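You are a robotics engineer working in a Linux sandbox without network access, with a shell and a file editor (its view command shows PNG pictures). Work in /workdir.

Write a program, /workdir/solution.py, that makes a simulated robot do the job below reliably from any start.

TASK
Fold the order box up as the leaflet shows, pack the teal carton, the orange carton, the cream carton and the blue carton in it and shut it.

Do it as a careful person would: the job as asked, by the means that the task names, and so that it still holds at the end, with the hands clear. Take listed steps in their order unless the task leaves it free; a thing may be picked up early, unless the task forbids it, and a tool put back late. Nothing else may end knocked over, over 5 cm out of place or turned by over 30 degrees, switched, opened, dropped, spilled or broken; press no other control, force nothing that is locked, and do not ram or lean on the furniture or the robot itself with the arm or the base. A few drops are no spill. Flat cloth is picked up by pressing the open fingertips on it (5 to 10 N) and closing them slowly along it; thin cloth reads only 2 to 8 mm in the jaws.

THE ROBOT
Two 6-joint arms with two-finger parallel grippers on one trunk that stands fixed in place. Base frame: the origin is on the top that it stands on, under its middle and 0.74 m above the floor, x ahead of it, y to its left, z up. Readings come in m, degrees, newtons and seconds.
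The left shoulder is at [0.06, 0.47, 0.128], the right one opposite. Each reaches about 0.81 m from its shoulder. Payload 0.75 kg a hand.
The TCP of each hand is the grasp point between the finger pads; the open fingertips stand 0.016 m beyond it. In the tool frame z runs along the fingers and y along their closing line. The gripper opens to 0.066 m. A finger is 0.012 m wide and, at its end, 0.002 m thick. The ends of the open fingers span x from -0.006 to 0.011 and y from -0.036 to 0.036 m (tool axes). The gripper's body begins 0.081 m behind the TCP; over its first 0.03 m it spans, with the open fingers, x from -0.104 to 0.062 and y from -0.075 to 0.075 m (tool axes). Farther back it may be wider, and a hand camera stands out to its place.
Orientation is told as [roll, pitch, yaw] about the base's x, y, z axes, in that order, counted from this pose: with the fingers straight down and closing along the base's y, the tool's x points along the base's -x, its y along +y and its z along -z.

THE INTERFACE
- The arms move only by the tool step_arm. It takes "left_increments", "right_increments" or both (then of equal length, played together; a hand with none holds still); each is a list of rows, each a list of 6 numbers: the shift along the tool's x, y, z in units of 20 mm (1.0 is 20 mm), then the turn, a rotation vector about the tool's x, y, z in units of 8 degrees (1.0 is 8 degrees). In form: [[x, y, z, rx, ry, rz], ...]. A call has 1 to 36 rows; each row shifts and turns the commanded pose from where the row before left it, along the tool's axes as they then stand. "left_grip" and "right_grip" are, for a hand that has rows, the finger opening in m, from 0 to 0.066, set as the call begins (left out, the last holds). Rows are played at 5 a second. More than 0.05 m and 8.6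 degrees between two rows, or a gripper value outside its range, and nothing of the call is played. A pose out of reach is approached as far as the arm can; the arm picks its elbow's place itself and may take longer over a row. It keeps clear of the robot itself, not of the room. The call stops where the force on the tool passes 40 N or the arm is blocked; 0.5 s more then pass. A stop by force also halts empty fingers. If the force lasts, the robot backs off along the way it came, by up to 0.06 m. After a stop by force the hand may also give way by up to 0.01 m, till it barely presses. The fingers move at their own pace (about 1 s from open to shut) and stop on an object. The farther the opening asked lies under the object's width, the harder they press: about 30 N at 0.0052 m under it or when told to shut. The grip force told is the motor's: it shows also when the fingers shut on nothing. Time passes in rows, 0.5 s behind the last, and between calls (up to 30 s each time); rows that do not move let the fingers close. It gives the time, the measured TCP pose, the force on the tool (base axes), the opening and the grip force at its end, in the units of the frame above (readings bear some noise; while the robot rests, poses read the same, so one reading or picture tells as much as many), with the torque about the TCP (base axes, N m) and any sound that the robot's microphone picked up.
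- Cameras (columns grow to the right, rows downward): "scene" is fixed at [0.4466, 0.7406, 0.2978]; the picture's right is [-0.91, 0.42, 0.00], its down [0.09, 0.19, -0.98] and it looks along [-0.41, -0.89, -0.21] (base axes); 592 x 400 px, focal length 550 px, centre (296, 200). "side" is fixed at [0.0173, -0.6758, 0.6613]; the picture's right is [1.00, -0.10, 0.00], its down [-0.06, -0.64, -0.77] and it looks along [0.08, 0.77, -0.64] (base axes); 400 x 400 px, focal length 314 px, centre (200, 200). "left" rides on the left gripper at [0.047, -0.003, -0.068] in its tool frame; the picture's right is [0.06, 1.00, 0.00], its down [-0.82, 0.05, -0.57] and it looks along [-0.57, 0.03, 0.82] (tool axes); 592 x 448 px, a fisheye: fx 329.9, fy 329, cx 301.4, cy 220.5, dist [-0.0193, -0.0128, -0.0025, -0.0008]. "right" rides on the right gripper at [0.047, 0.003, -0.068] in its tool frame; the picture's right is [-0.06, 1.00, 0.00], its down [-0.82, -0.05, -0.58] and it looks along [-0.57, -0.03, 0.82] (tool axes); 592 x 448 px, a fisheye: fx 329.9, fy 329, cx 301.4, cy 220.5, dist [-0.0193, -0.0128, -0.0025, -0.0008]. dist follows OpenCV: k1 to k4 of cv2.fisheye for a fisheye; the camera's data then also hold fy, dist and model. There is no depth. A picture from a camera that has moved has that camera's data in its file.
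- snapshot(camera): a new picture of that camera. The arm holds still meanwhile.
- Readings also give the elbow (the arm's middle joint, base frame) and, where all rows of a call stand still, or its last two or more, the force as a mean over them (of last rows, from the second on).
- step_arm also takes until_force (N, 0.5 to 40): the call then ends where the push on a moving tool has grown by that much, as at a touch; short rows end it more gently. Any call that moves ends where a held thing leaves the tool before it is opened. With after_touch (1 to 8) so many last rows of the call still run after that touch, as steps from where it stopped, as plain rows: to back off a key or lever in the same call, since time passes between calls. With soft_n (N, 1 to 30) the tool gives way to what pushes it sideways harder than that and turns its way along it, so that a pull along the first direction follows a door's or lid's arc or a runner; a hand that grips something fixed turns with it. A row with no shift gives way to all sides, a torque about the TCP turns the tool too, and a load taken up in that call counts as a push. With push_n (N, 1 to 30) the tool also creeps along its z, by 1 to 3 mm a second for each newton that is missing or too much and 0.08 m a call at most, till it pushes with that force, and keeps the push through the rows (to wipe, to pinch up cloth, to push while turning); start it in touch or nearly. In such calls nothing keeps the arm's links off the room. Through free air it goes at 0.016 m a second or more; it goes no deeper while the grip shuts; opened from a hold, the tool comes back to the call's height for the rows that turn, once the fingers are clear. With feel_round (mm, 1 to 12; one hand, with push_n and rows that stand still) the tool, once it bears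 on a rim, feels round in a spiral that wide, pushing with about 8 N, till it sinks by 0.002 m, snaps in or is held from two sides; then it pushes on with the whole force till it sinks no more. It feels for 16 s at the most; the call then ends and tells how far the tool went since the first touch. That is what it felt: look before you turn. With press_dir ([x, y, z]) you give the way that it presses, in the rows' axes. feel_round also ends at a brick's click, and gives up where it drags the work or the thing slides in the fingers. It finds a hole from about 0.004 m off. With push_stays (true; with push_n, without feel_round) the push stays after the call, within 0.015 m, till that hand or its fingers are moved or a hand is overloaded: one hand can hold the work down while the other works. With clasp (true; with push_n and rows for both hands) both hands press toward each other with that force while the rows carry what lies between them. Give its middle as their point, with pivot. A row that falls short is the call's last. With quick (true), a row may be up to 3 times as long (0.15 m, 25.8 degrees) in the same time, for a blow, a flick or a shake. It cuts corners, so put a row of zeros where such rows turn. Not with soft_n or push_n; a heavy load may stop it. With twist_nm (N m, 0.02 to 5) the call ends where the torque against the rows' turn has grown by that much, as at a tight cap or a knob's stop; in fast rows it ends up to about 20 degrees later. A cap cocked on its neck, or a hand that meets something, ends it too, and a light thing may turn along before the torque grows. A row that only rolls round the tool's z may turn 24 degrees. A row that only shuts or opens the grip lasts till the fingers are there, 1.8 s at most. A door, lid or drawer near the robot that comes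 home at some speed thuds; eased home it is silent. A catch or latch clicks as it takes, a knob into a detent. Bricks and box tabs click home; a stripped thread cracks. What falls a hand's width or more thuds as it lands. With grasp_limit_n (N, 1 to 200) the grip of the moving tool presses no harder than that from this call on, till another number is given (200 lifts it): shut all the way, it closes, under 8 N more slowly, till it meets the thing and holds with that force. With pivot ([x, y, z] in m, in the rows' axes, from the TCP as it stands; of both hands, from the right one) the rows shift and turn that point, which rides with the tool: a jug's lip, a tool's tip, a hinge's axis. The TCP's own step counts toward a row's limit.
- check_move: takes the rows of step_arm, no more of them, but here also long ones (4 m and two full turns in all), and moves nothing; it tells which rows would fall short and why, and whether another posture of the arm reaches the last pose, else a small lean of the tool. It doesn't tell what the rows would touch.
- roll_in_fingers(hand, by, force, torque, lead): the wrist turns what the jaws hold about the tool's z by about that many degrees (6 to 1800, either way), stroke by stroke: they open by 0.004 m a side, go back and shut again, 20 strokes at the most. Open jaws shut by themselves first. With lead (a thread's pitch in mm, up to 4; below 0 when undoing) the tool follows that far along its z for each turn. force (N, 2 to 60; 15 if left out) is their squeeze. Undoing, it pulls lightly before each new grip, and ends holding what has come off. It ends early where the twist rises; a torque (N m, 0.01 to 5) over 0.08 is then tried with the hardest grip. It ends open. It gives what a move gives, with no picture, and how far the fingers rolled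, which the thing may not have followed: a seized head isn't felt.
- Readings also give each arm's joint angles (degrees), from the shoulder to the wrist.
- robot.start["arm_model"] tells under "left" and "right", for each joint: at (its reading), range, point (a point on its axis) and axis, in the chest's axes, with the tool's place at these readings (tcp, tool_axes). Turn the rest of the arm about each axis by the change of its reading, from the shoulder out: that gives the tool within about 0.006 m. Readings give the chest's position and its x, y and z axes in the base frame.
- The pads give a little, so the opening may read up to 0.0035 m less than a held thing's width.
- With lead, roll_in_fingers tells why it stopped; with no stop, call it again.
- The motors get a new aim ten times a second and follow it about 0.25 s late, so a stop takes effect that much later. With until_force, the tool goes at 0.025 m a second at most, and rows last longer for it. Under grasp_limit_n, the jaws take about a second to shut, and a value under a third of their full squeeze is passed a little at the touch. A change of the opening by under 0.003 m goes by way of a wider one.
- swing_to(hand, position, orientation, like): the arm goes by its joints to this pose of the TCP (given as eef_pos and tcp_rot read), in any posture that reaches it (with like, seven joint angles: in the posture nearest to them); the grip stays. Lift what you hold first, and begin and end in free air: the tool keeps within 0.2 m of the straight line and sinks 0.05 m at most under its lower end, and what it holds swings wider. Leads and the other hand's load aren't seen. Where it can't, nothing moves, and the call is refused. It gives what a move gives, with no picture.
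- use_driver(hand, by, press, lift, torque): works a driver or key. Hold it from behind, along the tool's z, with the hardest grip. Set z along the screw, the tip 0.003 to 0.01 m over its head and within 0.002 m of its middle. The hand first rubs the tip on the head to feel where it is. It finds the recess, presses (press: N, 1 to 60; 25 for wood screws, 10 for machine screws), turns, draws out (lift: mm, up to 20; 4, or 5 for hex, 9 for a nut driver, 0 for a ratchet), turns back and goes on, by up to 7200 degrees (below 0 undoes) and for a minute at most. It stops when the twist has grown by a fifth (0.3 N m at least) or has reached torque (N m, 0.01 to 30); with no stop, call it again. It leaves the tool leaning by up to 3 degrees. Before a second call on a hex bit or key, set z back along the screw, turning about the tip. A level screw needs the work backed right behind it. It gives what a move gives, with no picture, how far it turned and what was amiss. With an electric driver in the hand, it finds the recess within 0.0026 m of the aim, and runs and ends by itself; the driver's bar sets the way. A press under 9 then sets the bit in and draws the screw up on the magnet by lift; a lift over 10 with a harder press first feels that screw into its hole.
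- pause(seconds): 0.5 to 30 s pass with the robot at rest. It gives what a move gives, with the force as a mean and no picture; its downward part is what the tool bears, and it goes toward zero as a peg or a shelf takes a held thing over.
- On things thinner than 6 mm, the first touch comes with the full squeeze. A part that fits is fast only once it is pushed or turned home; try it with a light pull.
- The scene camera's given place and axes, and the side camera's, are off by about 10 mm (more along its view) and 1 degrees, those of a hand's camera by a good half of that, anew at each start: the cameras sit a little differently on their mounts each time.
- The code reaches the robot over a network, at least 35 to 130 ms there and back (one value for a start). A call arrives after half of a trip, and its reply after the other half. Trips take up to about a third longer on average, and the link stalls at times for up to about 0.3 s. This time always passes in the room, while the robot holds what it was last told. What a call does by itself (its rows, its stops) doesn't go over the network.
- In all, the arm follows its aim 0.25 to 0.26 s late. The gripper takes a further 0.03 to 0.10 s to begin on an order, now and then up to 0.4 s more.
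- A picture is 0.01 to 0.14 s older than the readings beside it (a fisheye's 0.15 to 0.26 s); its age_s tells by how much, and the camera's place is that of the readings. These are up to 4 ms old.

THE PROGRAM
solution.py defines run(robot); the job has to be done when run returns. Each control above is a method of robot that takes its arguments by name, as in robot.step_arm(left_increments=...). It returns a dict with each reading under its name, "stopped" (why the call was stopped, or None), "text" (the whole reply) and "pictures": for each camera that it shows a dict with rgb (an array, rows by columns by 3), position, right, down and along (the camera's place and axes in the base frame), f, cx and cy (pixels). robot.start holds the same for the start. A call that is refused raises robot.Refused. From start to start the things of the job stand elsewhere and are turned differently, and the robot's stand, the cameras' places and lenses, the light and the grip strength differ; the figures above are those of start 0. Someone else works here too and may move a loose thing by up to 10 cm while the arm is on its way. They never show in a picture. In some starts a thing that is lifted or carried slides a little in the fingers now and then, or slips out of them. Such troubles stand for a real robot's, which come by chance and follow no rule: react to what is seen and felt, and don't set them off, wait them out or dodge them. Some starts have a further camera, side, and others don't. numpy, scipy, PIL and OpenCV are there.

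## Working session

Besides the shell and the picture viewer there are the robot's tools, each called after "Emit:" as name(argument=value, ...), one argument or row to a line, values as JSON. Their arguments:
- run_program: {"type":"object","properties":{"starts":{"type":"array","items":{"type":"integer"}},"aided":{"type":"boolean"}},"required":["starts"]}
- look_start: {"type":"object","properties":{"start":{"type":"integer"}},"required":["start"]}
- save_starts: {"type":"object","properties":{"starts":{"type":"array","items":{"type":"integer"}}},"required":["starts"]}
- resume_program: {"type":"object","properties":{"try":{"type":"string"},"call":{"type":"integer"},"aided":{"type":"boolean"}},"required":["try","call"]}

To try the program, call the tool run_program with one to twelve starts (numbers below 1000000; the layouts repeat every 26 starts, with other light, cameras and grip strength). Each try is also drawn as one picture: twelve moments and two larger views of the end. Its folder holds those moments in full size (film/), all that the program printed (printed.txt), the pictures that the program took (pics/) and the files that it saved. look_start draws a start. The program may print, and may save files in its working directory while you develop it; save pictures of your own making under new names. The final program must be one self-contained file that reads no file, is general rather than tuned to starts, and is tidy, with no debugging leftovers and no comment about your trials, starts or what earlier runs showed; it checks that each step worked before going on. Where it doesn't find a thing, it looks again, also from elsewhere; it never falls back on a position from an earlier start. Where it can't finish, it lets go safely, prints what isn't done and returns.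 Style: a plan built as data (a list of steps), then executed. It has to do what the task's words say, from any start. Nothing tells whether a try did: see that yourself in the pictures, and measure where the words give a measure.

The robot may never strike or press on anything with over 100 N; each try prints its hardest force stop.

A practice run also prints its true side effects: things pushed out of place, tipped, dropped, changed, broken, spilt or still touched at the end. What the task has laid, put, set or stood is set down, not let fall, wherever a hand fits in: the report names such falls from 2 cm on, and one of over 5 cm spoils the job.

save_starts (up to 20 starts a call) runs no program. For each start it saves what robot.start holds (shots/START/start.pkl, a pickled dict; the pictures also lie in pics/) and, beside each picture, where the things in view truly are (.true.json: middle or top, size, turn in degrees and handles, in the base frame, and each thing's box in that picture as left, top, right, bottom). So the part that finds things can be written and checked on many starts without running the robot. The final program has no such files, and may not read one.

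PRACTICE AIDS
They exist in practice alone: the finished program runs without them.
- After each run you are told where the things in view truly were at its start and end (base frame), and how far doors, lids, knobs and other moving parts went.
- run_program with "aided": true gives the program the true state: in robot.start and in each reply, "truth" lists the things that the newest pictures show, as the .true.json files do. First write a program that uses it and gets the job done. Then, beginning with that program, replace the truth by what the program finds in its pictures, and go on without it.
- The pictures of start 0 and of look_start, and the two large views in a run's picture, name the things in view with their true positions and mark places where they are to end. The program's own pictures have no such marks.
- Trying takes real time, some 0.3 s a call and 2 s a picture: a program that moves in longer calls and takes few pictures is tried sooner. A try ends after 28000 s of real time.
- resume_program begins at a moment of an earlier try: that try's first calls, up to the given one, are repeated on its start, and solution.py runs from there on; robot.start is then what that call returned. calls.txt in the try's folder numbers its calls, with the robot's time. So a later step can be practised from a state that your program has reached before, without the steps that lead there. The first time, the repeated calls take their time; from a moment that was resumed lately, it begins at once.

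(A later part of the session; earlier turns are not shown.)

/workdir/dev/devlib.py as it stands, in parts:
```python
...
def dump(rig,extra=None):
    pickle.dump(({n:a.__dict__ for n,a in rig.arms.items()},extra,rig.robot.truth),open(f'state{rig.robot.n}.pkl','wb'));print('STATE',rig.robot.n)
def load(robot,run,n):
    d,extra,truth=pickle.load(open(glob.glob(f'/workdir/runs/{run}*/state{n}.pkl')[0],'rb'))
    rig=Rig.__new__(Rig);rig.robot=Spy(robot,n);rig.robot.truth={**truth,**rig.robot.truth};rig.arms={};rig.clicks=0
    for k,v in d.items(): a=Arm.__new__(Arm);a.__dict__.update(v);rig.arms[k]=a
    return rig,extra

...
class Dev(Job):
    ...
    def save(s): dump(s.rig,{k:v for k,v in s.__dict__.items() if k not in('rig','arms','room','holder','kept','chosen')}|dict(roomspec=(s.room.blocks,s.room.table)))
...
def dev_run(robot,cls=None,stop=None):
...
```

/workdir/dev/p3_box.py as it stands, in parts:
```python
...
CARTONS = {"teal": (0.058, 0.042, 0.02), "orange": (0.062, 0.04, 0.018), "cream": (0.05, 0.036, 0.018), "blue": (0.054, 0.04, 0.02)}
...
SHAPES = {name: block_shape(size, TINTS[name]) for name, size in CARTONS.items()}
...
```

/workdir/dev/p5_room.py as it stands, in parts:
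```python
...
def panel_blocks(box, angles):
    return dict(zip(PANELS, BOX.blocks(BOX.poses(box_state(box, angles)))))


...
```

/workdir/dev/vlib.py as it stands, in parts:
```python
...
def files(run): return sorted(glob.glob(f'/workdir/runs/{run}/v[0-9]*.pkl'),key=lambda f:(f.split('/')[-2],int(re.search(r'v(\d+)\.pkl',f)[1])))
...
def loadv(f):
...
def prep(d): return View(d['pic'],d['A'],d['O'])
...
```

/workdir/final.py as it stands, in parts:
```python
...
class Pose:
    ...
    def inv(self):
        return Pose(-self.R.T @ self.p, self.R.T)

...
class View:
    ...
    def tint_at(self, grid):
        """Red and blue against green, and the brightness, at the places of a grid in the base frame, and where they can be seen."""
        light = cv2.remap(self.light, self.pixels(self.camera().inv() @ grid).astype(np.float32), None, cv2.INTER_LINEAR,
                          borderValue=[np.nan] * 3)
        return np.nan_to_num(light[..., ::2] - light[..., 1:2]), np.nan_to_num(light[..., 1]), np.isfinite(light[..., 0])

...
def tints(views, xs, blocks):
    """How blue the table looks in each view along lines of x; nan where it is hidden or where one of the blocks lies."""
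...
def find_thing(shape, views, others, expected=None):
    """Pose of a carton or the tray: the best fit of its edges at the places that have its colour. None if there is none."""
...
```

View /workdir/tmp/ends_067.png

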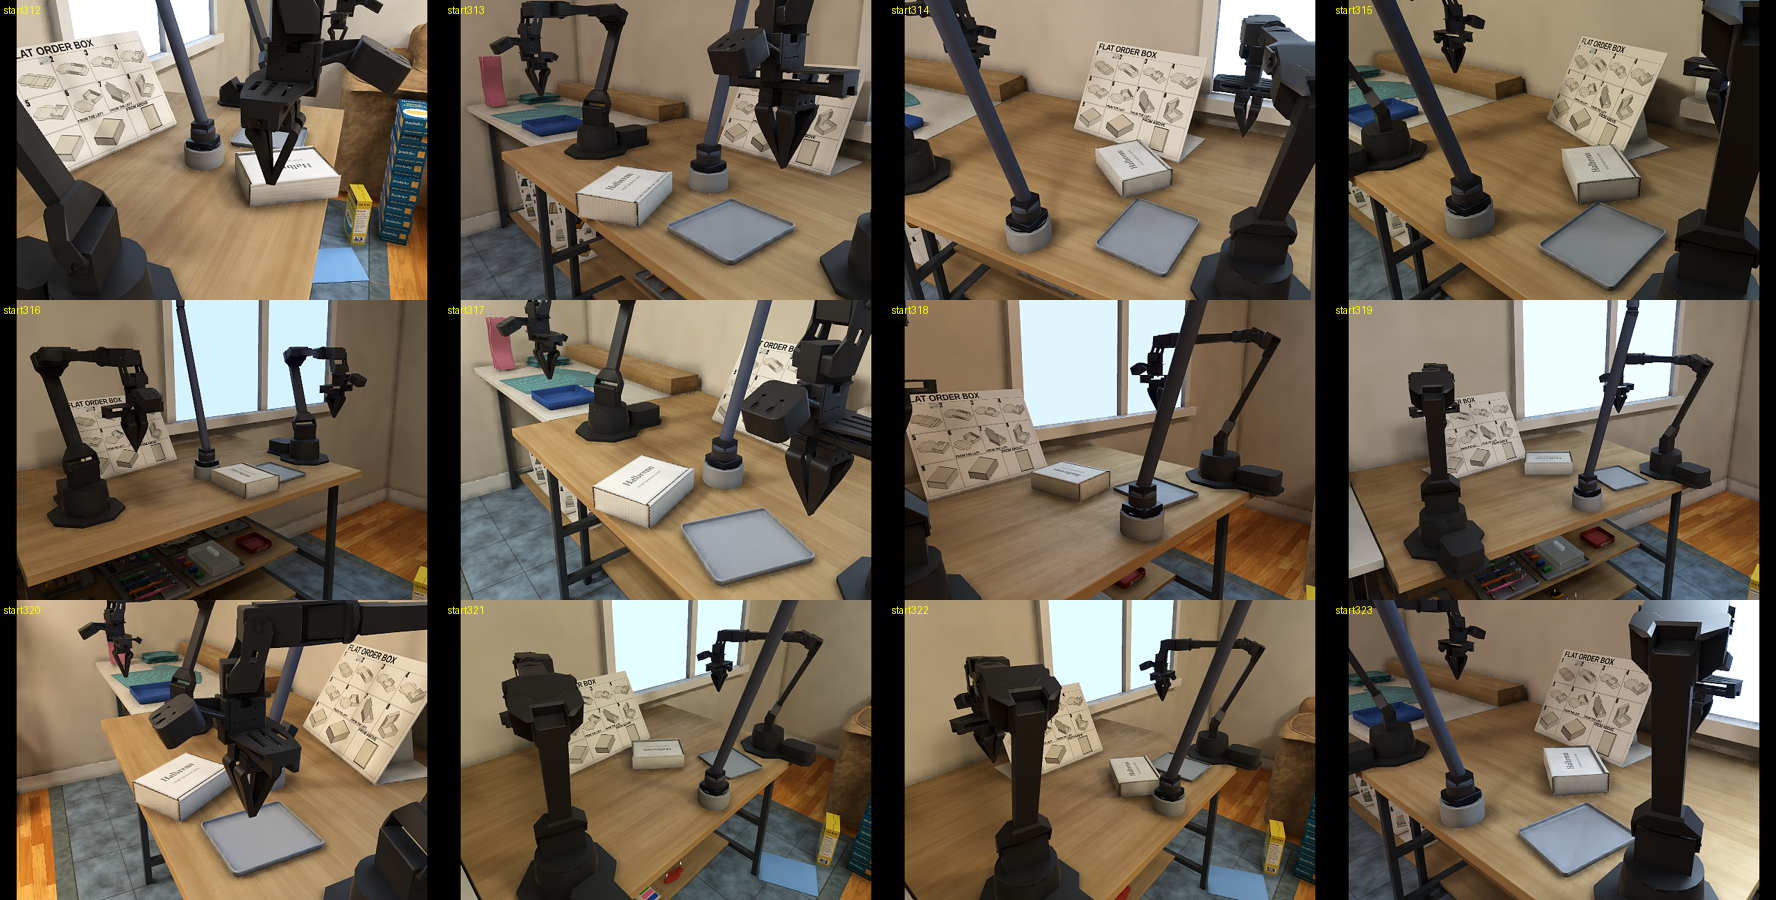

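```bash
cd /workdir; python3 - <<'EOF'
from PIL import Image,ImageDraw
L=['531_right','534_right','540_right','546_right','550_right','553_right','556_right','583_right','586_right','589_right','612_right','615_right']
W,H=444,336;M=Image.new('RGB',(W*4,H*3))
for i,k in enumerate(L):
    im=Image.open(f'runs/067_start315/pics/{k}.png').convert('RGB').resize((W,H));ImageDraw.Draw(im).text((4,4),k,fill='yellow');M.paste(im,(i%4*W,i//4*H))
M.save('tmp/cream.png')
EOF
sed -n '/^def find_thing/,/^def [a-z_]*(/p' dev/p4b_edges.py | head -70; grep -n "TINTS" -A4 dev/p3_box.py | head
```

```text
def find_thing(shape, views, others, expected=None):
    """Pose of a carton or the tray: the best fit of its edges at the places that have its colour. None if there is none."""
    size = np.ptp([shape.low[0], shape.high[0]], axis=0)[:2].mean()
    xs, ys = np.arange(-0.2, 0.55, size / 12), np.arange(-0.45, 0.45, size / 12)
    grid = np.stack([*np.meshgrid(xs, ys), np.full((len(ys), len(xs)), shape.thickness + CARD)], -1)
    like, bright, seen = np.zeros((3, len(ys), len(xs)))
    for view in views:
        tint, light, free = view.tint_at(grid)
        like += free * np.exp(-0.5 * (((tint - shape.tint[:2]) / shape.tint[2]) ** 2).sum(axis=2))
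        bright, seen = bright + free * (light - np.log(view.white)), seen + free

    def standing_out(values):
        near, far = (gaussian_filter(values, blur) / (gaussian_filter(seen, blur) + 0.1) for blur in (2.5, 9))
        return near, near - far

    near, spots = standing_out(like)
    spots += standing_out(bright)[1] * near * shape.tint[3]
    spots = np.where((spots == maximum_filter(spots, 9)) & (near > 0.3) & (minimum_filter(seen, 5) > 0), spots, 0)

    def fitted(x, y, yaw):
        fit = Fit(shape, views, [x, y, CARD, yaw, 0], [size / 5, size / 5, 0.001, 10, 0.1], others)
        match = fit.climb(fit.settle().offset, 1, (1.5, 1.2))
        x, y, z, yaw, _ = fit.state(match)
        colour = map_coordinates(near, np.array([[y - ys[0]], [x - xs[0]]]) * 12 / size, order=1)[0]
        if DEBUG is not None: DEBUG.append((match.score, match.share, match.amount, colour, x, y, yaw))
        return (match.score + 3) * colour * (colour > 0.3), match.score > 5 and match.share > 1.6, x, y, z, yaw

    fits = [fitted(*expected.p[:2], expected.yaw)] if expected else []
    for i in np.argsort(-spots, axis=None)[:8]:
        if spots.flat[i] > 0.04:
            x, y, _ = grid.reshape(-1, 3)[i]
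            fits += [fitted(x, y, yaw) for yaw in range(0, 180, 20)]
    for turn in (0, 90, 0) if fits else ():
        *_, x, y, _, yaw = max(fits)
        fits += [fitted(x + dx, y + dy, yaw + turn) for dx, dy in itertools.product(np.linspace(-0.4, 0.4, 5) * size, repeat=2)]
    worth, sure, *place, yaw = max(fits, default=[0] * 6)
    if sure and worth > 0:
        return Pose(place, rot_z(expected.yaw + wrap(yaw - expected.yaw, 180) if expected else yaw))
    return None


def find_leaflet(views, blank, way):
108:TINTS = {"teal": (-0.8, 0.02, 0.35, 0), "orange": (0.8, -1.1, 0.55, 0), "cream": (0.01, -0.09, 0.09, 3), "blue": (-0.38, 0.55, 0.25, 0)}
109:SHAPES = {name: block_shape(size, TINTS[name]) for name, size in CARTONS.items()}
110-TRAY = block_shape((0.17, 0.2, 0.009), (-0.05, 0.1, 0.13, 0))
111-LEAFLET = block_shape((0.42, 0.3, 0.001))
```

View /workdir/tmp/cream.png

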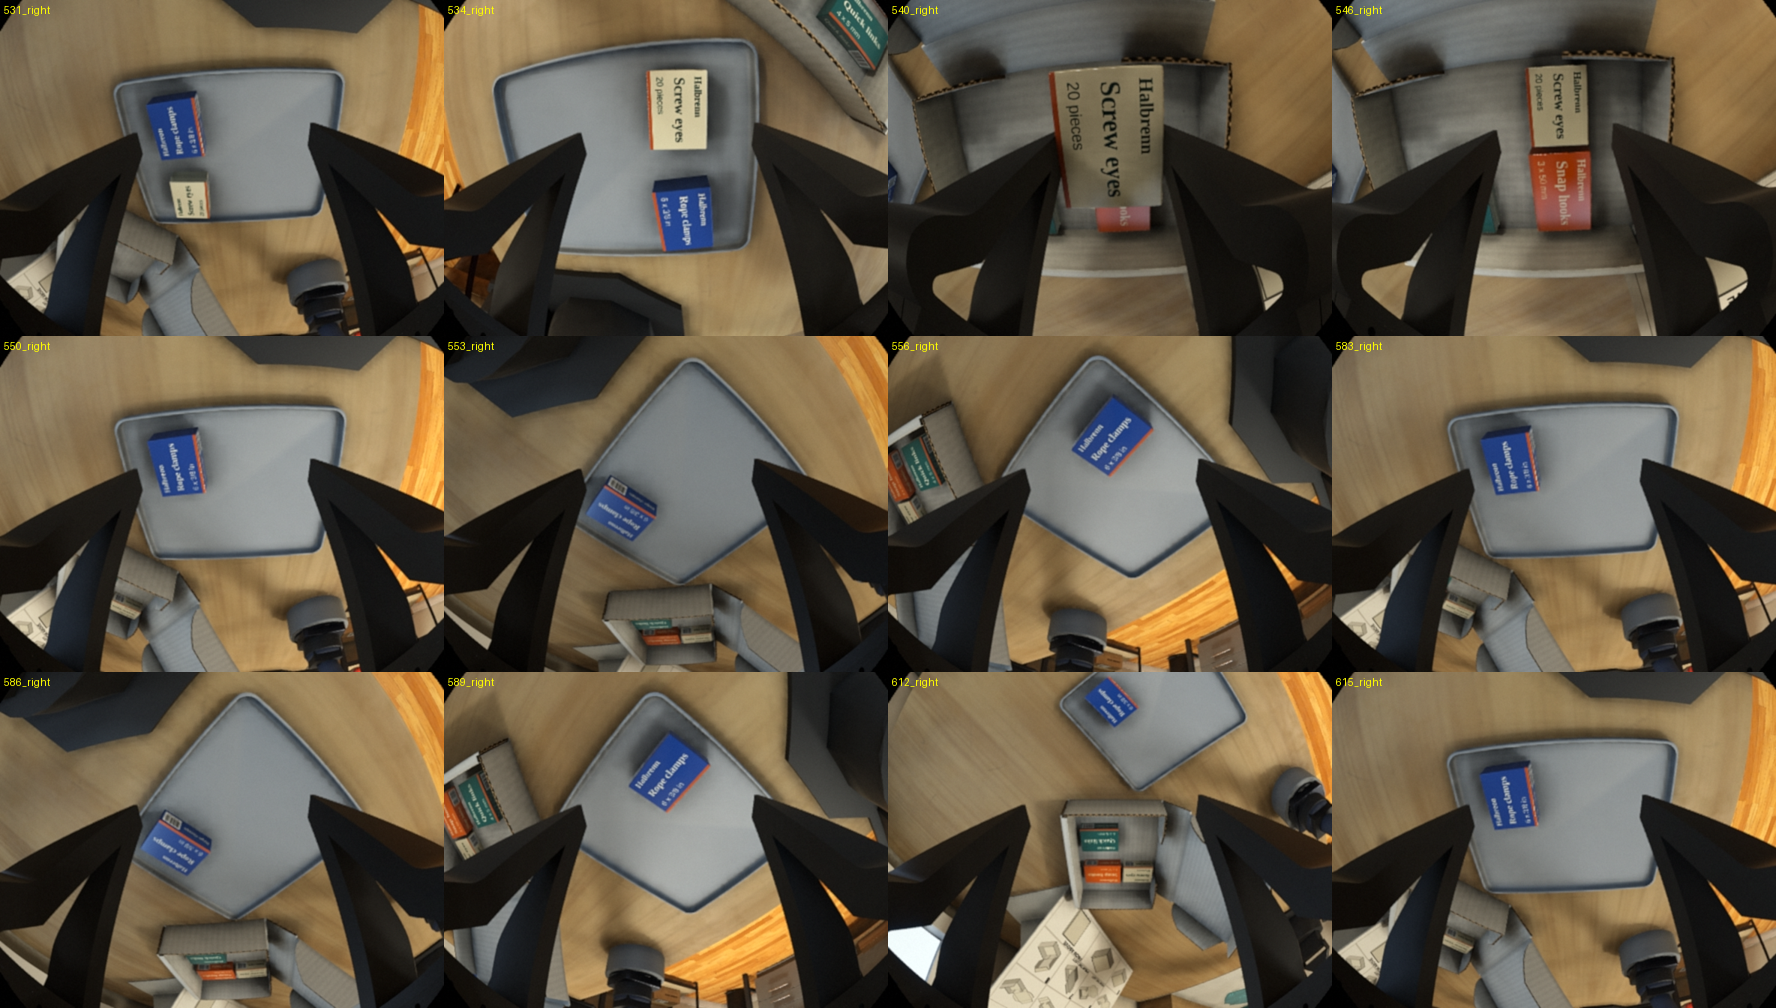

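```bash
cd /workdir; cp -r dev /workdir/tmp/dev_at_066; cat > solution.py <<'EOF'
import sys; sys.path.insert(0,'/workdir/dev')
import devlib
def run(robot):
    box=[t for t in robot.start['truth'] if t['name']=='order box'][0]
    devlib.dev_run(robot,stop=9 if box['yaw']>0 else 16)
EOF
sed -n '/^class View/,/^def /p' dev/p4_vision.py
```

```text
class View:
    """A picture of a hand camera, with the readings of its arm."""

    def __init__(self, picture, arm, other):
        self.arm, self.q, self.way, self.width, self.pivot = arm, arm.q.copy(), arm.way.copy(), arm.width, arm.tip.p
        self.torque = arm.weight_torque(self.q)
        self.rgb = np.asarray(picture["rgb"]).astype(np.float32)
        self.focal, self.centre = np.array([picture["f"], picture["fy"]]), np.array([picture["cx"], picture["cy"]])
        self.dist = np.asarray(picture["dist"], float)
        self.grey = gaussian_filter(self.rgb.mean(axis=2), 0.6)
        self.white = float(np.percentile(self.rgb.min(axis=2), 92))
        dark = gaussian_filter(self.rgb.max(axis=2), 1.0) < max(45.0, 0.36 * self.white)
        dark = cv2.morphologyEx(dark.astype(np.uint8), cv2.MORPH_OPEN, np.ones((15, 15), np.uint8))
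        self.dark, self.hidden = cv2.dilate(dark, np.ones((11, 11), np.uint8)), self.hidden_by(other)
        self.light = np.where(self.hidden[..., None], np.nan, np.log(cv2.GaussianBlur(self.rgb, None, 0.7) + 12))

    def hidden_by(self, other):
        """Where the fingers, what they hold, the other arm and the lens's rim are in the picture."""
        mask, seen = np.ones(self.grey.shape, np.uint8), self.camera().inv()
        cv2.circle(mask, self.centre.astype(int).tolist(), 335, 0, -1)
        for arm in (self.arm, other):
            points = arm_points(arm, arm.q, arm.tip, arm.width)
            *fingers, body, load, forearm = np.split(points, np.cumsum([len(FINGER), len(FINGER), len(BODY), len(arm.load)]))
            ends = [arm.tip @ [[x, side * (arm.width / 2 + y), 0] for x in (-0.005, 0.005) for y in (0, 0.002)] for side in (1, -1)]
            for part in [*map(np.vstack, zip(fingers, ends)), load] + [body, forearm] * (arm is other):
                part = seen @ part
                part = part[part[:, 2] > 0.3 * np.linalg.norm(part, axis=1)]
                if len(part):
                    cv2.fillConvexPoly(mask, cv2.convexHull(self.pixels(part).astype(np.int32)), 1)
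        return cv2.dilate(mask, np.ones((7, 7), np.uint8))

    def camera(self, errors=None):
        arm = self.arm
        errors = arm.errors if errors is None else errors
        return arm.chain(self.q + arm.deviation(self.torque, self.way, errors))[0].shifted(errors[24:]) @ arm.mount(errors)

    def pixels(self, points):
        """Pixels of points in the camera's frame."""
        off = np.hypot(points[..., 0], points[..., 1]) + 1e-12
        angle = np.arctan2(off, points[..., 2])
        square, k = np.minimum(angle, 1.2) ** 2, self.dist
        radius = angle * (1 + square * (k[0] + square * (k[1] + square * (k[2] + square * k[3]))))
        return self.centre + self.focal * points[..., :2] * (radius / off)[..., None]

    def rays(self, pixels):
        lens = np.array([[self.focal[0], 0, self.centre[0]], [0, self.focal[1], self.centre[1]], [0, 0, 1]])
        flat = cv2.fisheye.undistortPoints(np.asarray(pixels, float).reshape(-1, 1, 2), lens, self.dist).reshape(-1, 2)
        return np.c_[flat, np.ones(len(flat))]

    @staticmethod
    def sample(image, pixels, outside=np.nan, order=1):
        return map_coordinates(image, [pixels[..., 1], pixels[..., 0]], order=order, cval=outside)

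    def from_above(self, grid):
        """Colours seen at the places of a grid in the base frame, and where there is a free view."""
        pixels = self.pixels(self.camera().inv() @ grid).astype(np.float32)
        colours = cv2.remap(self.rgb, pixels[..., 0], pixels[..., 1], cv2.INTER_LINEAR)
        return colours, self.sample(self.dark, pixels, outside=1, order=0) == 0

    def tint_at(self, grid):
        """Red and blue against green, and the brightness, at the places of a grid in the base frame, and where they can be seen."""
        light = cv2.remap(self.light, self.pixels(self.camera().inv() @ grid).astype(np.float32), None, cv2.INTER_LINEAR,
                          borderValue=[np.nan] * 3)
        return np.nan_to_num(light[..., ::2] - light[..., 1:2]), np.nan_to_num(light[..., 1]), np.isfinite(light[..., 0])

    def steps(self, pixels, ways):
        """By how much the light falls along lines through pixels, in each colour."""
        places = pixels[:, None] + ways[:, None] * np.arange(-REACH - 1, REACH + 2)[:, None]
        if not len(places):
            return np.zeros((0, len(ACROSS), 3))
        light = cv2.remap(self.light, places.astype(np.float32), None, cv2.INTER_LINEAR, borderValue=[np.nan] * 3)
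        return np.nan_to_num(light[:, :-2] - light[:, 2:])


def finger_corners(view, side):
```

Emit:
run_program(
  starts=[315,316],
  aided=true,
)

```text
start 315: the program ran to its end; ended at 1206 s after 769 calls; force stops 0; side effects: none; picture: runs/068_start315/film.png
truly, at the start (base frame, m): order box middle [0.163, 0.032, 0.002], turned -84.0 degrees; teal carton middle [0.08, -0.209, 0.014], turned -87.0 degrees; order box inside top [0.165, 0.032, 0.003], turned -84.0 degrees; orange carton middle [0.079, -0.289, 0.013], turned -93.0 degrees; cream carton middle [0.173, -0.21, 0.013], turned -93.0 degrees; blue carton middle [0.172, -0.29, 0.014], turned -87.0 degrees; picking tray middle [0.127, -0.25, 0.006], turned -90.0 degrees; order box right back ear middle [0.27, -0.078, 0.002], turned to 0.0 degrees (shut 90.0, open 0.0); order box right side middle [0.175, -0.088, 0.002], turned to 0.0 degrees (shut 90.0, open 0.0); order box left lid wing middle [0.34, 0.161, 0.002], turned to 0.0 degrees (shut 90.0, open 0.0); order box right lid wing middle [0.363, -0.058, 0.002], turned to 0.0 degrees (shut 90.0, open 0.0); order box right front ear middle [0.079, -0.098, 0.002], turned to -0.0 degrees (shut 90.0, open 0.0); order box left back ear middle [0.246, 0.161, 0.002], turned to 0.0 degrees (shut 90.0, open 0.0)
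truly, at the end (base frame, m): order box middle [0.28, -0.024, 0.002], turned 39.0 degrees; teal carton middle [0.267, -0.066, 0.013], turned -51.0 degrees; order box inside top [0.279, -0.022, 0.003], turned 39.0 degrees; orange carton middle [0.323, -0.018, 0.012], turned -51.0 degrees; cream carton middle [0.282, 0.031, 0.012], turned -51.0 degrees; blue carton middle [0.172, -0.29, 0.014], turned -87.0 degrees; order box right lid wing middle [0.266, 0.139, 0.1], turned to 93.2 degrees (shut 90.0, open 0.0); picking tray middle [0.127, -0.25, 0.006], turned -90.0 degrees; order box lid flap middle [0.166, 0.118, 0.157], turned to 60.1 degrees (shut 90.0, open 0.0); order box left front ear middle [0.27, -0.12, 0.026], turned to 89.6 degrees (shut 90.0, open 0.0); order box lid middle [0.188, 0.092, 0.086], turned to 8.7 degrees (shut 90.0, open 0.0); order box wall top middle [0.323, -0.077, 0.05], turned to 86.3 degrees (shut 90.0, open 0.0); order box left side middle [0.204, -0.084, 0.026], turned to 89.0 degrees (shut 90.0, open 0.0); order box front wall middle [0.325, -0.08, 0.026], turned to 89.4 degrees (shut 90.0, open 0.0); order box inner wall middle [0.32, -0.074, 0.026], turned to 92.8 degrees (shut 90.0, open 0.0); order box right back ear middle [0.292, 0.073, 0.026], turned to 89.0 degrees (shut 90.0, open 0.0)
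truly, parts that move: order box right back ear turns from 90 (shut) to 0 (open) degrees: 0 at the start, -34 to 158.7 on the way, 89 at the end; order box right side turns from 90 (shut) to 0 (open) degrees: 0 at the start, 0 to 148.1 on the way, 89 at the end; order box left lid wing turns from 90 (shut) to 0 (open) degrees: 0 at the start, 0 to 163.3 on the way, 96.4 at the end; order box right lid wing turns from 90 (shut) to 0 (open) degrees: 0 at the start, 0 to 158.2 on the way, 93.2 at the end; order box right front ear turns from 90 (shut) to 0 (open) degrees: -0 at the start, -34.1 to 153.7 on the way, 89.6 at the end; order box left back ear turns from 90 (shut) to 0 (open) degrees: 0 at the start, -65 to 156.5 on the way, 88.2 at the end; order box left side turns from 90 (shut) to 0 (open) degrees: 0 at the start, 0 to 156.6 on the way, 89 at the end; order box left front ear turns from 90 (shut) to 0 (open) degrees: -0 at the start, -65.1 to 159.7 on the way, 89.6 at the end
                                                                                                                                                                                                                                                                                                                                                                                                                                                                                                                                                                                                                                                                                                                                                                                                                                                                                                                                                                                                                                                                                                                                                                                                                                                                                                                                                                                                                                                   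                                                                                                                                                                                                                                                                                                                                                                                                                                                                                                                                                                                                                                                                                                                                                                                                                                                                                                                                                                                                                                                                                                                                               .

start 316: the program ran to its end; ended at 719 s after 439 calls; force stops 0; side effects: none; picture: runs/068_start316/film.png
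truly, at the start (base frame, m): order box middle [0.14, -0.13, 0.002], turned 87.0 degrees; teal carton middle [0.179, 0.179, 0.014], turned 95.0 degrees; order box inside top [0.138, -0.129, 0.003], turned 87.0 degrees; orange carton middle [0.176, 0.258, 0.013], turned 89.0 degrees; cream carton middle [0.086, 0.175, 0.013], turned 89.0 degrees; blue carton middle [0.083, 0.255, 0.014], turned 95.0 degrees; picking tray middle [0.13, 0.217, 0.006], turned 92.0 degrees; order box left front ear middle [0.231, -0.255, 0.002], turned to -0.0 degrees (shut 90.0, open 0.0); order box left side middle [0.133, -0.25, 0.002], turned to 0.0 degrees (shut 90.0, open 0.0); order box inner wall middle [0.29, -0.138, 0.002], turned to 0.0 degrees (shut 90.0, open 0.0); order box wall top middle [0.263, -0.136, 0.002], turned to -0.0 degrees (shut 90.0, open 0.0); order box front wall middle [0.236, -0.135, 0.002], turned to -0.0 degrees (shut 90.0, open 0.0); order box right front ear middle [0.244, -0.015, 0.002], turned to -0.0 degrees (shut 90.0, open 0.0)
truly, at the end (base frame, m): order box middle [0.175, 0.039, 0.002], turned -179.0 degrees; teal carton middle [0.179, 0.179, 0.014], turned 95.0 degrees; order box inside top [0.175, 0.038, 0.003], turned -179.0 degrees; orange carton middle [0.176, 0.258, 0.013], turned 89.0 degrees; cream carton middle [0.086, 0.175, 0.013], turned 89.0 degrees; blue carton middle [0.083, 0.255, 0.014], turned 95.0 degrees; order box lid flap middle [0.18, -0.229, 0.043], turned to 0.4 degrees (shut 90.0, open 0.0); picking tray middle [0.13, 0.217, 0.006], turned 92.0 degrees; order box left lid wing middle [0.289, -0.145, 0.026], turned to 0.2 degrees (shut 90.0, open 0.0); order box lid middle [0.178, -0.144, 0.025], turned to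 0.0 degrees (shut 90.0, open 0.0); order box left front ear middle [0.241, 0.109, 0.026], turned to 89.6 degrees (shut 90.0, open 0.0); order box wall top middle [0.174, 0.108, 0.05], turned to 87.6 degrees (shut 90.0, open 0.0); order box front wall middle [0.173, 0.111, 0.026], turned to 89.4 degrees (shut 90.0, open 0.0); order box inner wall middle [0.174, 0.104, 0.026], turned to 91.6 degrees (shut 90.0, open 0.0); order box right lid wing middle [0.068, -0.149, 0.026], turned to 0.4 degrees (shut 90.0, open 0.0); order box left side middle [0.271, 0.041, 0.026], turned to 89.9 degrees (shut 90.0, open 0.0)
truly, parts that move: order box left front ear turns from 90 (shut) to 0 (open) degrees: -0 at the start, -36.8 to 159.6 on the way, 89.6 at the end; order box left side turns from 90 (shut) to 0 (open) degrees: 0 at the start, 0 to 148.7 on the way, 89.9 at the end; order box inner wall turns from 90 (shut) to 0 (open) degrees: 0 at the start, 0 to 130.7 on the way, 91.6 at the end; order box wall top turns from 90 (shut) to 0 (open) degrees: -0 at the start, -0 to 89.1 on the way, 87.6 at the end; order box front wall turns from 90 (shut) to 0 (open) degrees: -0 at the start, -0.2 to 90.7 on the way, 89.4 at the end; order box right front ear turns from 90 (shut) to 0 (open) degrees: -0 at the start, -63.4 to 153.7 on the way, 89.6 at the end; order box left back ear turns from 90 (shut) to 0 (open) degrees: 0 at the start, -36.7 to 151.7 on the way, 84.8 at the end; order box back wall turns from 90 (shut) to 0 (open) degrees: -0 at the start, -1 to 33 on the way, 11.7 at the end
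                                                                                                                                                                                                                                                                                                                                                                                                                                                                                                                                                                                                                                                                                                                                                                                                                                                                                                                                                                                                                                                                                                                                                                                                                                                                                                                                                                                                                                                                                                                                                                                                                                                                                                                                                                                                                                                                                                                                                                                                                                                                                                                                                                                                                                                                                                                                                                                                                                                                                                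                                                                                                  .
```

```bash
cd /workdir; cp dev/final_066.py solution.py; grep -n "^##\|^pack\|carton \|GAVE" runs/068_start315/printed.txt | tail -32 | cut -c1-170; echo; grep -n "landed\|press \|limit \| open \|click\|^## .*\(roll\|ear\|side\)" runs/068_start316/printed.txt | cut -c1-250
```

```text
149:## 332 t=566 cpu=219 crease the back wall box [0.317, -0.096, 0.002] 50.0 t0 rbe=86 rs=89? rfe=90? lbe=86 ls=89 lfe=90 bw=12? fw=89? wt=87 iw=92
176:## 371 t=618 cpu=228 fold the flap up box [0.316, -0.098, 0.002] 50.0 t0 rbe=86 rs=89 rfe=90? lbe=86 ls=89 lfe=90? bw=11 fw=89? lf=60 wt=87? iw=93
197:## 401 t=666 cpu=231 fold the left wing up box [0.319, -0.095, 0.002] 49.0 t0 rbe=86 rs=89 llw=96 rlw=2 rfe=90? lbe=86 ls=89 lfe=90? bw=10 fw=89? lf=60 wt=86? iw=93?
218:## 432 t=715 cpu=234 fold the right wing up box [0.318, -0.099, 0.002] 50.0 t0 rbe=86 rs=89 llw=96 rlw=93 rfe=90? lbe=86 ls=89 lfe=90? bw=10 fw=89? lf=60 wt=86 iw=93?
226:## 448 t=747 cpu=236 raise the lid box [0.318, -0.099, 0.002] 50.0 t0 rbe=89 rs=89 llw=96? rlw=93? rfe=90 lbe=86? ls=89? lfe=90 bw=43 l=9 fw=89 lf=60 wt=86 iw=93
229:   carton teal [0.08, -0.209, 0.014] -87.0 0 e [-2.04 -2.89 -1.03] 0 in box [-237.33  114.75    2.97] 43
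231:   carton teal [0.08, -0.209, 0.014] -87.0 0 e [-2.78 -0.74 -1.04] 0 in box [-235.32  113.69    2.96] 43
236:   carton teal [0.313, -0.142, 0.013] -40.0 0 e [ 0.57 -0.34 -0.81] 1 in box [-36.63 -23.57   2.19] 91
237:## 467 t=777 cpu=241 pack the teal carton box [0.318, -0.099, 0.002] 50.0 t0 rbe=89? rs=89? llw=96? rlw=93? rfe=90 lbe=88 ls=89 lfe=90 bw=43 l=9 fw=89 lf=60 wt=86 iw=
240:   carton orange [0.079, -0.289, 0.013] -93.0 0 e [-1.34 -2.26 -1.26] 0 in box [-299.74   63.95    2.74] 37
242:   carton orange [0.079, -0.289, 0.013] -93.0 0 e [-3.   -0.74 -1.75] 0 in box [-297.5    63.73    2.25] 37
247:   carton orange [0.359, -0.085, 0.012] -40.0 0 e [ 1.16 -0.1  -0.83] 0 in box [ 37.8  -22.48   2.17] 90
248:## 487 t=806 cpu=246 pack the orange carton box [0.318, -0.099, 0.002] 50.0 t0 rbe=89 rs=89 llw=96? rlw=93? rfe=90 lbe=88? ls=89? lfe=90 bw=43 l=9 fw=89 lf=60 wt=86 i
251:   carton cream [0.173, -0.21, 0.013] -93.0 0 e [-1.76 -1.49 -0.96] 0 in box [-177.04   42.6     3.04] 37
253:   carton cream [0.173, -0.21, 0.013] -93.0 0 e [-1.28 -0.67 -0.76] 0 in box [-176.93   41.65    3.24] 37
258:pack the cream carton: the cream carton is not to be seen
261:## 539 t=882 cpu=266 pack the cream carton box [0.318, -0.099, 0.002] 50.0 t0 rbe=89? rs=89? llw=96 rlw=93 rfe=90? lbe=88 ls=89 lfe=90 bw=43? l=9 fw=89? lf=60 wt=86 i
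263:   carton cream [0.309, -0.045, 0.012] -40.0 0 e [  8.18 -69.41  -0.11] 2 in box [-34.96  33.17   2.89] 92
265:pack the cream carton: the cream carton is not to be seen
268:## 582 t=944 cpu=288 pack the cream carton box [0.318, -0.099, 0.002] 50.0 t0 rbe=89? rs=89? llw=96 rlw=93 rfe=90? lbe=88 ls=89 lfe=90 bw=43? l=9 fw=89? lf=60 wt=86 i
275:pack the cream carton: the cream carton is not to be seen
278:## 624 t=1002 cpu=305 pack the cream carton box [0.318, -0.063, 0.002] 59.0 t0 rbe=89? rs=89? llw=96 rlw=93 rfe=90? lbe=88 ls=89 lfe=90 bw=43? l=9 fw=89? lf=60 wt=86 
285:   carton cream [0.315, -0.004, 0.012] -49.0 0 e [-431.11  122.92   -0.07] 88 in box [156.83 474.22   2.93] -2
286:pack the cream carton: there is no room for the hands
289:## 661 t=1052 cpu=318 pack the cream carton box [0.315, -0.059, 0.002] 41.0 t0 rbe=89? rs=89? llw=96 rlw=93 rfe=90? lbe=88? ls=89 lfe=90 bw=43? l=9 fw=89 lf=60 wt=86 
297:   carton cream [0.281, -0.006, 0.012] -50.0 0 e [  7.78 -71.21  -0.02] -1 in box [-36.22  31.83   2.98] 90
299:pack the cream carton: the cream carton is not to be seen
302:## 717 t=1137 cpu=348 pack the cream carton box [0.28, -0.06, 0.002] 39.0 t0 rbe=89? rs=89? llw=96 rlw=93 rfe=90? lbe=88? ls=89 lfe=90 bw=43? l=9 fw=89 lf=60 wt=86 iw
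309:pack the cream carton: the cream carton is not to be seen
312:## 759 t=1192 cpu=360 pack the cream carton box [0.28, -0.024, 0.002] 39.0 t0 rbe=89 rs=89? llw=96 rlw=93 rfe=90? lbe=88? ls=89 lfe=90 bw=43? l=9 fw=89 lf=60 wt=86 iw
314:GAVE UP it does not work
315:## 769 t=1206 cpu=360 END box [0.28, -0.024, 0.002] 39.0 t0 rbe=89 rs=89? llw=96? rlw=93 rfe=90? lbe=88? ls=89 lfe=90 bw=43? l=9 fw=89 lf=60 wt=86 iw=93

34:## 78 t=149 cpu=117 fold the left side up box [0.214, -0.121, 0.002] 98.0 t0 lfe=-17 ls=88 lbe=-17
49:## 105 t=206 cpu=119 fold the right side up box [0.215, -0.123, 0.002] 98.0 t0 lfe=-17 ls=88 rfe=-34 lbe=-17 rs=92 rbe=-34
57:## 122 t=236 cpu=121 turn the right front ear in box [0.215, -0.119, 0.002] 99.0 t0 lfe=-17? ls=88? rfe=86 lbe=-17 bw=-1 rs=89 rbe=-34? l=1
66:## 147 t=279 cpu=126 turn the right back ear in box [0.213, -0.116, 0.002] 97.0 t0 lfe=-17 ls=88 rfe=86 lbe=-17 rs=90 rbe=87
79:## 176 t=326 cpu=128 turn the left back ear in box [0.215, -0.157, 0.002] 42.0 t0 lfe=-17 ls=87 rfe=86? lbe=85 rs=90 rbe=87
89:## 201 t=366 cpu=132 turn the left front ear in box [0.214, -0.159, 0.002] 41.0 t0 lfe=88 ls=88 rfe=86 lbe=85 rs=90 rbe=87?
136:## 284 t=498 cpu=144 roll the inner wall into its slots box [0.2, -0.044, 0.002] 140.0 t0 lfe=80? ls=79 iw=58 wt=12 fw=18? rfe=86 lbe=85 rs=89 rbe=86?
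158:## 324 t=552 cpu=157 roll the inner wall into its slots box [0.2, -0.044, 0.002] 139.0 t0 lfe=88? ls=84 iw=60 wt=12 fw=51 rfe=86 lbe=85 rs=89 rbe=86?
185:372 landed l at[ 77 -67  55] e[-1.4 -1.2  2.3] F[-5 -3  8] w0.0 g24.4 | r at[-31 -68  20] e[3.8 0.2 3.4] F[-1  0 -2] w8.4 g15.5 box [0.225, -0.124, 0.004] 81.0 t1 lfe=90 ls=90 iw=120 wt=59 fw=90 rfe=90 lbe=85 rs=90 rbe=86
186:373 press l at[ 75 -67  53] e[-2.5 -0.8  0.1] F[-4 -2 27] w0.0 g25.0 | r at[-31 -69  16] e[ 3.4 -0.   1.3] F[ 4 -1  9] w8.4 g15.7 box [0.225, -0.124, 0.002] 82.0 t0 lfe=90 ls=90 iw=109 wt=71 fw=90 rfe=90 lbe=85 rs=90 rbe=86
187:  !! 374 ['heard: click, click']
188:374 limit 10 l at[ 75 -66  52] e[-2.8 -0.  -0.9] F[-5 -2 29] w0.0 g24.5 | r at[-31 -68  15] e[ 3.2  0.7 -0.3] F[ 4 -2  9] w8.9 g11.7 box [0.225, -0.124, 0.002] 82.0 t0 lfe=90 ls=90 iw=100 wt=80 fw=90 rfe=90 lbe=85 rs=90 rbe=86
189:375 limit 6 l at[ 75 -66  52] e[-2.6  0.2 -1.3] F[-5 -2 28] w0.0 g24.7 | r at[-31 -68  15] e[ 3.2  0.7 -0.4] F[ 5 -3  7] w8.9 g7.0 box [0.225, -0.124, 0.002] 82.0 t0 lfe=90 ls=90 iw=98 wt=82 fw=90 rfe=90 lbe=85 rs=90 rbe=86
190:376 open l at[ 75 -66  51] e[-2.5  0.3 -1. ] F[ 7  9 26] w0.0 g24.9 | r at[-33 -67  16] e[ 1.3  1.2 -1. ] F[ 0  1 -6] w55.6 g0.0 box [0.225, -0.124, 0.002] 82.0 t0 lfe=90 ls=90 iw=91 wt=89 fw=91 rfe=90 lbe=85 rs=90 rbe=86
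193:## 381 t=640 cpu=167 roll the inner wall into its slots box [0.225, -0.123, 0.002] 82.0 t0 lfe=90 ls=90 iw=92 wt=88 fw=89 rfe=90 lbe=85 rs=90 rbe=86
```

```bash
cd /workdir; cat dev/vlib.py | head -60; ls tmp/*.py | tr '\n' ' '; python3 - <<'EOF'
import glob,pickle,sys
sys.path.insert(0,'dev')
from devlib import *
for f in sorted(glob.glob('runs/068_start315/v*.pkl'),key=lambda f:int(f.split('/v')[-1][:-4]))[-95:]:
    d=pickle.load(open(f,'rb'))
    if d.get('carton')=='cream' and d.get('expected') is not None: print(f,d['kind'],d['expected'].p)
EOF
```

```text
import sys;sys.path.insert(0,'/workdir/dev')
from devlib import *
import re
from PIL import Image
NAMES={'front wall':'front','wall top':'top','inner wall':'inner','back wall':'back','lid flap':'flap'}
def files(run): return sorted(glob.glob(f'/workdir/runs/{run}/v[0-9]*.pkl'),key=lambda f:(f.split('/')[-2],int(re.search(r'v(\d+)\.pkl',f)[1])))
def mkarm(d):
    a=Arm.__new__(Arm);a.__dict__.update(d);return a
def loadv(f):
    d=pickle.load(open(f,'rb'));d['A']=mkarm(d['arm']);d['O']=mkarm(d['other']);d['f']=f.split('runs/')[1][:-4]
    T=d['truth'];off=d['off'] or Pose([0,0,0]);t=T.get('order box')
    if t: d['tbox']=off@on_table(*t['centre'][:2],t['yaw']);d['tilt']=t['tilt']
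    ang=dict.fromkeys(PANELS,0.);d['stale']=set()
    for n,t in T.items():
        k=NAMES.get(n,n.replace('lid ',''))
        if k in PANELS and 'now' in t:
            ang[k]=t['now']
            if n not in d['fresh']: d['stale'].add(k)
    ang['floor']=d['angles'].get('floor',0) and d.get('tilt',0)
    d['tang']=ang
    d['tcart']={n:off@Pose(np.subtract(T[n+' carton']['centre'],[0,0,CARTONS[n][2]/2]),rot_z(T[n+' carton']['yaw'])) for n in CARTONS if n+' carton' in T}
    if 'picking tray' in T: d['ttray']=off@on_table(*T['picking tray']['centre'][:2],T['picking tray']['yaw'])
    return d
def prep(d): return View(d['pic'],d['A'],d['O'])
def sheet(imgs,cols=3,out='/workdir/tmp/a.png'):
    while len(imgs)%cols: imgs.append(np.zeros_like(imgs[0]))
    Image.fromarray(np.vstack([np.hstack(imgs[i:i+cols]) for i in range(0,len(imgs),cols)])).save(out)
def label(img,t): cv2.putText(img,t,(4,img.shape[0]-8),0,.5,(255,255,0),1,cv2.LINE_AA);return img
def overlay(v,*things):
    img=v.rgb.copy();img[v.hidden>0]+=[30,0,0];img=img.clip(0,255).astype(np.uint8)
    for shape,x,c in things:
        for p in marks_in(v,v.camera(),shape,np.array(x,float),[])[0]: cv2.circle(img,tuple((p*16).astype(int).tolist()),12,c,-1,cv2.LINE_AA,4)
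    return img
def looks(run):
    G=collections.OrderedDict()
    for f in files(run):
        d=loadv(f)
        if 'loose' in d: G.setdefault((f.split('/')[-2],d['group']),[]).append(d)
    return list(G.values())
def st(p): return [*p.p,p.yaw,0]
tmp/a.py tmp/barred.py tmp/c1.py tmp/cal.py tmp/cal1.py tmp/cal2.py tmp/cal3.py tmp/cal4.py tmp/cal5.py tmp/cb.py tmp/cr.py tmp/cr2.py tmp/cr3.py tmp/cr4.py tmp/cr5.py tmp/cross.py tmp/e1.py tmp/e2.py tmp/e3.py tmp/e4.py tmp/e5.py tmp/ear.py tmp/ed.py tmp/edit1.py tmp/edit2.py tmp/edit3.py tmp/ends.py tmp/fit0.py tmp/fit1.py tmp/g1.py tmp/g2.py tmp/g3.py tmp/geo.py tmp/guard.py tmp/jumps.py tmp/k1.py tmp/l1.py tmp/l2.py tmp/ld.py tmp/lim.py tmp/lsv.py tmp/ov.py tmp/p.py tmp/r2.py tmp/r3.py tmp/s1.py tmp/s5.py tmp/show.py tmp/show2.py tmp/show3.py tmp/stiff.py tmp/sv.py tmp/t1.py tmp/t2.py tmp/te.py tmp/tr1.py tmp/unused.py runs/068_start315/v491.pkl carton [ 0.17 -0.21  0.  ]
runs/068_start315/v496.pkl carton [ 0.17 -0.21  0.  ]
runs/068_start315/v507.pkl carton [ 0.31 -0.05  0.  ]
runs/068_start315/v511.pkl carton [ 0.31 -0.05  0.  ]
runs/068_start315/v514.pkl carton [ 0.31 -0.05  0.  ]
runs/068_start315/v517.pkl carton [ 0.31 -0.05  0.  ]
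runs/068_start315/v521.pkl carton [ 0.31 -0.05  0.  ]
runs/068_start315/v522.pkl carton [ 0.31 -0.05  0.  ]
runs/068_start315/v526.pkl carton [ 0.31 -0.05  0.  ]
runs/068_start315/v527.pkl carton [ 0.31 -0.05  0.  ]
runs/068_start315/v531.pkl carton [ 0.31 -0.05  0.  ]
runs/068_start315/v532.pkl carton [ 0.31 -0.05  0.  ]
runs/068_start315/v551.pkl carton [ 0.27 -0.11  0.  ]
runs/068_start315/v554.pkl carton [ 0.27 -0.11  0.  ]
runs/068_start315/v557.pkl carton [ 0.27 -0.11  0.  ]
runs/068_start315/v560.pkl carton [ 0.27 -0.11  0.  ]
runs/068_start315/v564.pkl carton [ 0.27 -0.11  0.  ]
runs/068_start315/v565.pkl carton [ 0.27 -0.11  0.  ]
runs/068_start315/v569.pkl carton [ 0.27 -0.11  0.  ]
runs/068_start315/v570.pkl carton [ 0.27 -0.11  0.  ]
runs/068_start315/v574.pkl carton [ 0.27 -0.11  0.  ]
runs/068_start315/v575.pkl carton [ 0.27 -0.11  0.  ]
runs/068_start315/v680.pkl carton [0.12 0.4  0.  ]
runs/068_start315/v683.pkl carton [0.12 0.4  0.  ]
runs/068_start315/v686.pkl carton [ 0.23 -0.06  0.  ]
runs/068_start315/v689.pkl carton [ 0.23 -0.06  0.  ]
runs/068_start315/v692.pkl carton [ 0.23 -0.06  0.  ]
runs/068_start315/v695.pkl carton [ 0.23 -0.06  0.  ]
runs/068_start315/v699.pkl carton [ 0.23 -0.06  0.  ]
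runs/068_start315/v700.pkl carton [ 0.23 -0.06  0.  ]
runs/068_start315/v704.pkl carton [ 0.23 -0.06  0.  ]
runs/068_start315/v705.pkl carton [ 0.23 -0.06  0.  ]
runs/068_start315/v709.pkl carton [ 0.23 -0.06  0.  ]
runs/068_start315/v710.pkl carton [ 0.23 -0.06  0.  ]
```

```bash
cd /workdir; cat > tmp/cr6.py <<'EOF'
import sys;sys.path.insert(0,'/workdir/dev')
from vlib import *
import devlib
for f in ['runs/068_start315/v496.pkl','runs/068_start315/v507.pkl']:
    d=loadv('/workdir/'+f);v=prep(d);t=d['tcart']['cream'];shape=SHAPES['cream']
    g=t@np.array([[[x,y,.018] for x in np.linspace(-.02,.02,9)] for y in np.linspace(-.014,.014,7)])
    tint,light,free=v.tint_at(g);print(f,'tint',np.median(tint.reshape(-1,2),0),'light',np.exp(np.median(light))-12,'white',v.white)
    g=d['box']@np.array([[[x,y,.003] for x in np.linspace(-.04,0,9)] for y in np.linspace(0,.04,7)])
    tint,light,free=v.tint_at(g);print('  floor',np.median(tint.reshape(-1,2),0),np.exp(np.median(light))-12,free.mean())
    devlib.DEBUG=D=[]
    p=find_thing(shape,[v],[*panel_blocks(d['box'],d['angles']).values()],d['expected'])
    print(p and p.p,'truth',t.p,t.yaw,'first',np.round(D[0],3));print(np.round(sorted(D,key=lambda r:-(r[0]+3)*r[3])[:3],3));print(np.round(sorted(D)[-2:],3))
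EOF
OMP_NUM_THREADS=1 python3 tmp/cr6.py; cat tmp/cr5.py; ls -d runs/06[0-4]_* runs/059_* | wc -l
```

```text
runs/068_start315/v496.pkl tint [ 0.05 -0.2 ] light 168.9487 white 136.0
  floor [0. 0.] -11.0 0.0
[ 0.18 -0.21  0.  ] truth [ 0.18 -0.21  0.  ] -92.26943384185496 first [19.83  2.17 17.06  0.39  0.17 -0.21 87.98]
[[19.83  2.17 17.06  0.39  0.17 -0.21 87.98]
 [19.05  2.16 17.04  0.39  0.17 -0.21 88.03]
 [19.05  2.16 17.04  0.39  0.17 -0.21 88.03]]
[[19.05  2.16 17.04  0.39  0.17 -0.21 88.03]
 [19.83  2.17 17.06  0.39  0.17 -0.21 87.98]]
runs/068_start315/v507.pkl tint [ 0.07 -0.24] light 110.991264 white 95.0
  floor [ 0.02 -0.09] 98.21055 0.9841269841269841
None truth [ 0.31 -0.05  0.  ] -39.269433841854955 first [ 24.     2.43  16.86   0.21   0.31  -0.05 141.29]
[[ 24.     2.43  16.86   0.21   0.31  -0.05 141.29]
 [  0.     0.     0.     0.89   0.04   0.28 160.  ]
 [  0.     0.     0.     0.89   0.04   0.28 250.  ]]
[[  0.     0.     0.     0.89   0.04   0.28 250.  ]
 [ 24.     2.43  16.86   0.21   0.31  -0.05 141.29]]
import sys;sys.path.insert(0,'/workdir/dev')
from vlib import *
import devlib
imgs=[]
for f in sys.argv[1:]:
    d=loadv(f'/workdir/runs/060_start{f}.pkl');n=d['carton'];v=prep(d);t=d['tcart'][n]
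    devlib.DEBUG=[]
    others=[*panel_blocks(d['box'],d['angles']).values()]
    p=find_thing(SHAPES[n],[v],others,d['expected'])
    m=Fit(SHAPES[n],[v],st(t),[.004,.004,.001,4,.1],others);mm=m.settle();mm=m.climb(mm.offset,1,(1.5,1.2))
    print(d['f'],'true',t.p,t.yaw,np.array(mm[:3]),m.state(mm))
    for r in sorted(devlib.DEBUG,key=lambda r:-r[0]*r[3])[:2]: print('   ',np.array(r)*[1,1,1,1,1e3,1e3,1])
    th=[(SHAPES[n],st(t),(0,255,0))]+([(SHAPES[n],st(p),(255,0,0))] if p else [])
    imgs.append(label(overlay(v,*th),d['f']))
sheet(imgs)
42
```

```bash
cd /workdir; cat > tmp/cr7.py <<'EOF'
import sys;sys.path.insert(0,'/workdir/dev')
from vlib import *
out=[]
for run in sorted(glob.glob('/workdir/runs/06[0248]_start*')+glob.glob('/workdir/runs/059_start*')):
    o=[];G=collections.OrderedDict()
    for f in files(run.split('/')[-1])[-110:]:
        d=pickle.load(open(f,'rb'))
        if d.get('kind')=='carton': G.setdefault(d['carton'],[]).append(f)
    for name,fs in G.items():
        for f in fs[:3]:
            d=loadv(f)
            if name not in d['tcart']: continue
            v=prep(d);t=d['tcart'][name]
            g=t@np.array([[[x,y,.018] for x in np.linspace(-.02,.02,9)] for y in np.linspace(-.014,.014,7)])
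            tint,light,free=v.tint_at(g)
            if free.mean()<.5: continue
            like=np.exp(-0.5*(((tint-SHAPES[name].tint[:2])/SHAPES[name].tint[2])**2).sum(axis=2))[free].mean()
            inbox=np.all(np.abs(d['box'].inv()@t.p)<[.09,.07,.05])
            out.append((run.split('/')[-1],name,f,inbox,np.median(tint[free],0),like,np.exp(np.median(light[free]))-12,v.white))
pickle.dump(out,open('/workdir/tmp/tints.pkl','wb'))
for name in CARTONS:
    for ib in (0,1):
        R=[r for r in out if r[1]==name and r[3]==ib];T=np.array([r[4] for r in R]);L=np.array([r[5] for r in R])
        print(name,'box' if ib else 'tray',len(R),'tint min',T.min(0),'med',np.median(T,0),'max',T.max(0),'like',np.percentile(L,[0,5,20,50]))
for r in sorted([r for r in out if r[1]=='cream'],key=lambda r:r[5])[:14]: print(r[0],r[3],r[4],round(r[5],2),round(r[6]),r[7])
EOF
time OMP_NUM_THREADS=1 python3 tmp/cr7.py
```

```text
teal tray 67 tint min [-1.26 -0.07] med [-0.89  0.01] max [0.01 0.09] like [0.07 0.21 0.53 0.65]
teal box 27 tint min [-1.13 -0.04] med [-0.96  0.01] max [-0.61  0.09] like [0.52 0.54 0.57 0.64]
orange tray 63 tint min [ 0.37 -1.57] med [ 0.69 -1.16] max [ 0.85 -0.23] like [0.32 0.47 0.54 0.62]
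orange box 30 tint min [ 0.55 -1.51] med [ 0.8  -1.25] max [ 0.93 -0.28] like [0.39 0.56 0.6  0.67]
cream tray 63 tint min [-0.06 -0.2 ] med [ 0.  -0.1] max [ 0.05 -0.01] like [0.43 0.6  0.72 0.85]
cream box 30 tint min [-0.06 -0.24] med [ 0.03 -0.14] max [ 0.08 -0.07] like [0.19 0.36 0.54 0.71]
blue tray 57 tint min [-0.73  0.51] med [-0.53  0.67] max [-0.32  0.77] like [0.34 0.37 0.51 0.61]
blue box 30 tint min [-0.56  0.28] med [-0.41  0.58] max [-0.22  0.72] like [0.51 0.53 0.57 0.65]
068_start315 True [ 0.07 -0.24] 0.19 111 95.0
059_start27 True [ 0.05 -0.22] 0.31 197 160.0
068_start315 False [ 0.05 -0.2 ] 0.43 169 136.0
064_start38 True [ 0.08 -0.19] 0.44 223 180.0
068_start315 False [ 0.04 -0.2 ] 0.45 187 143.0
064_start15 True [ 0.05 -0.19] 0.46 141 147.0
064_start215 True [ 0.08 -0.18] 0.49 123 118.0
059_start38 True [ 0.04 -0.18] 0.53 241 191.0
060_start20 True [ 0.06 -0.18] 0.54 192 145.0
060_start19 True [ 0.06 -0.17] 0.57 161 151.0
064_start37 False [-0.06 -0.07] 0.6 229 164.0
064_start210 False [-0.06 -0.06] 0.6 244 150.0
064_start215 False [ 0.05 -0.16] 0.6 192 144.0
064_start215 False [ 0.04 -0.16] 0.61 192 150.0
real	0m40.788s
user	0m18.887s
sys	0m4.370s
```

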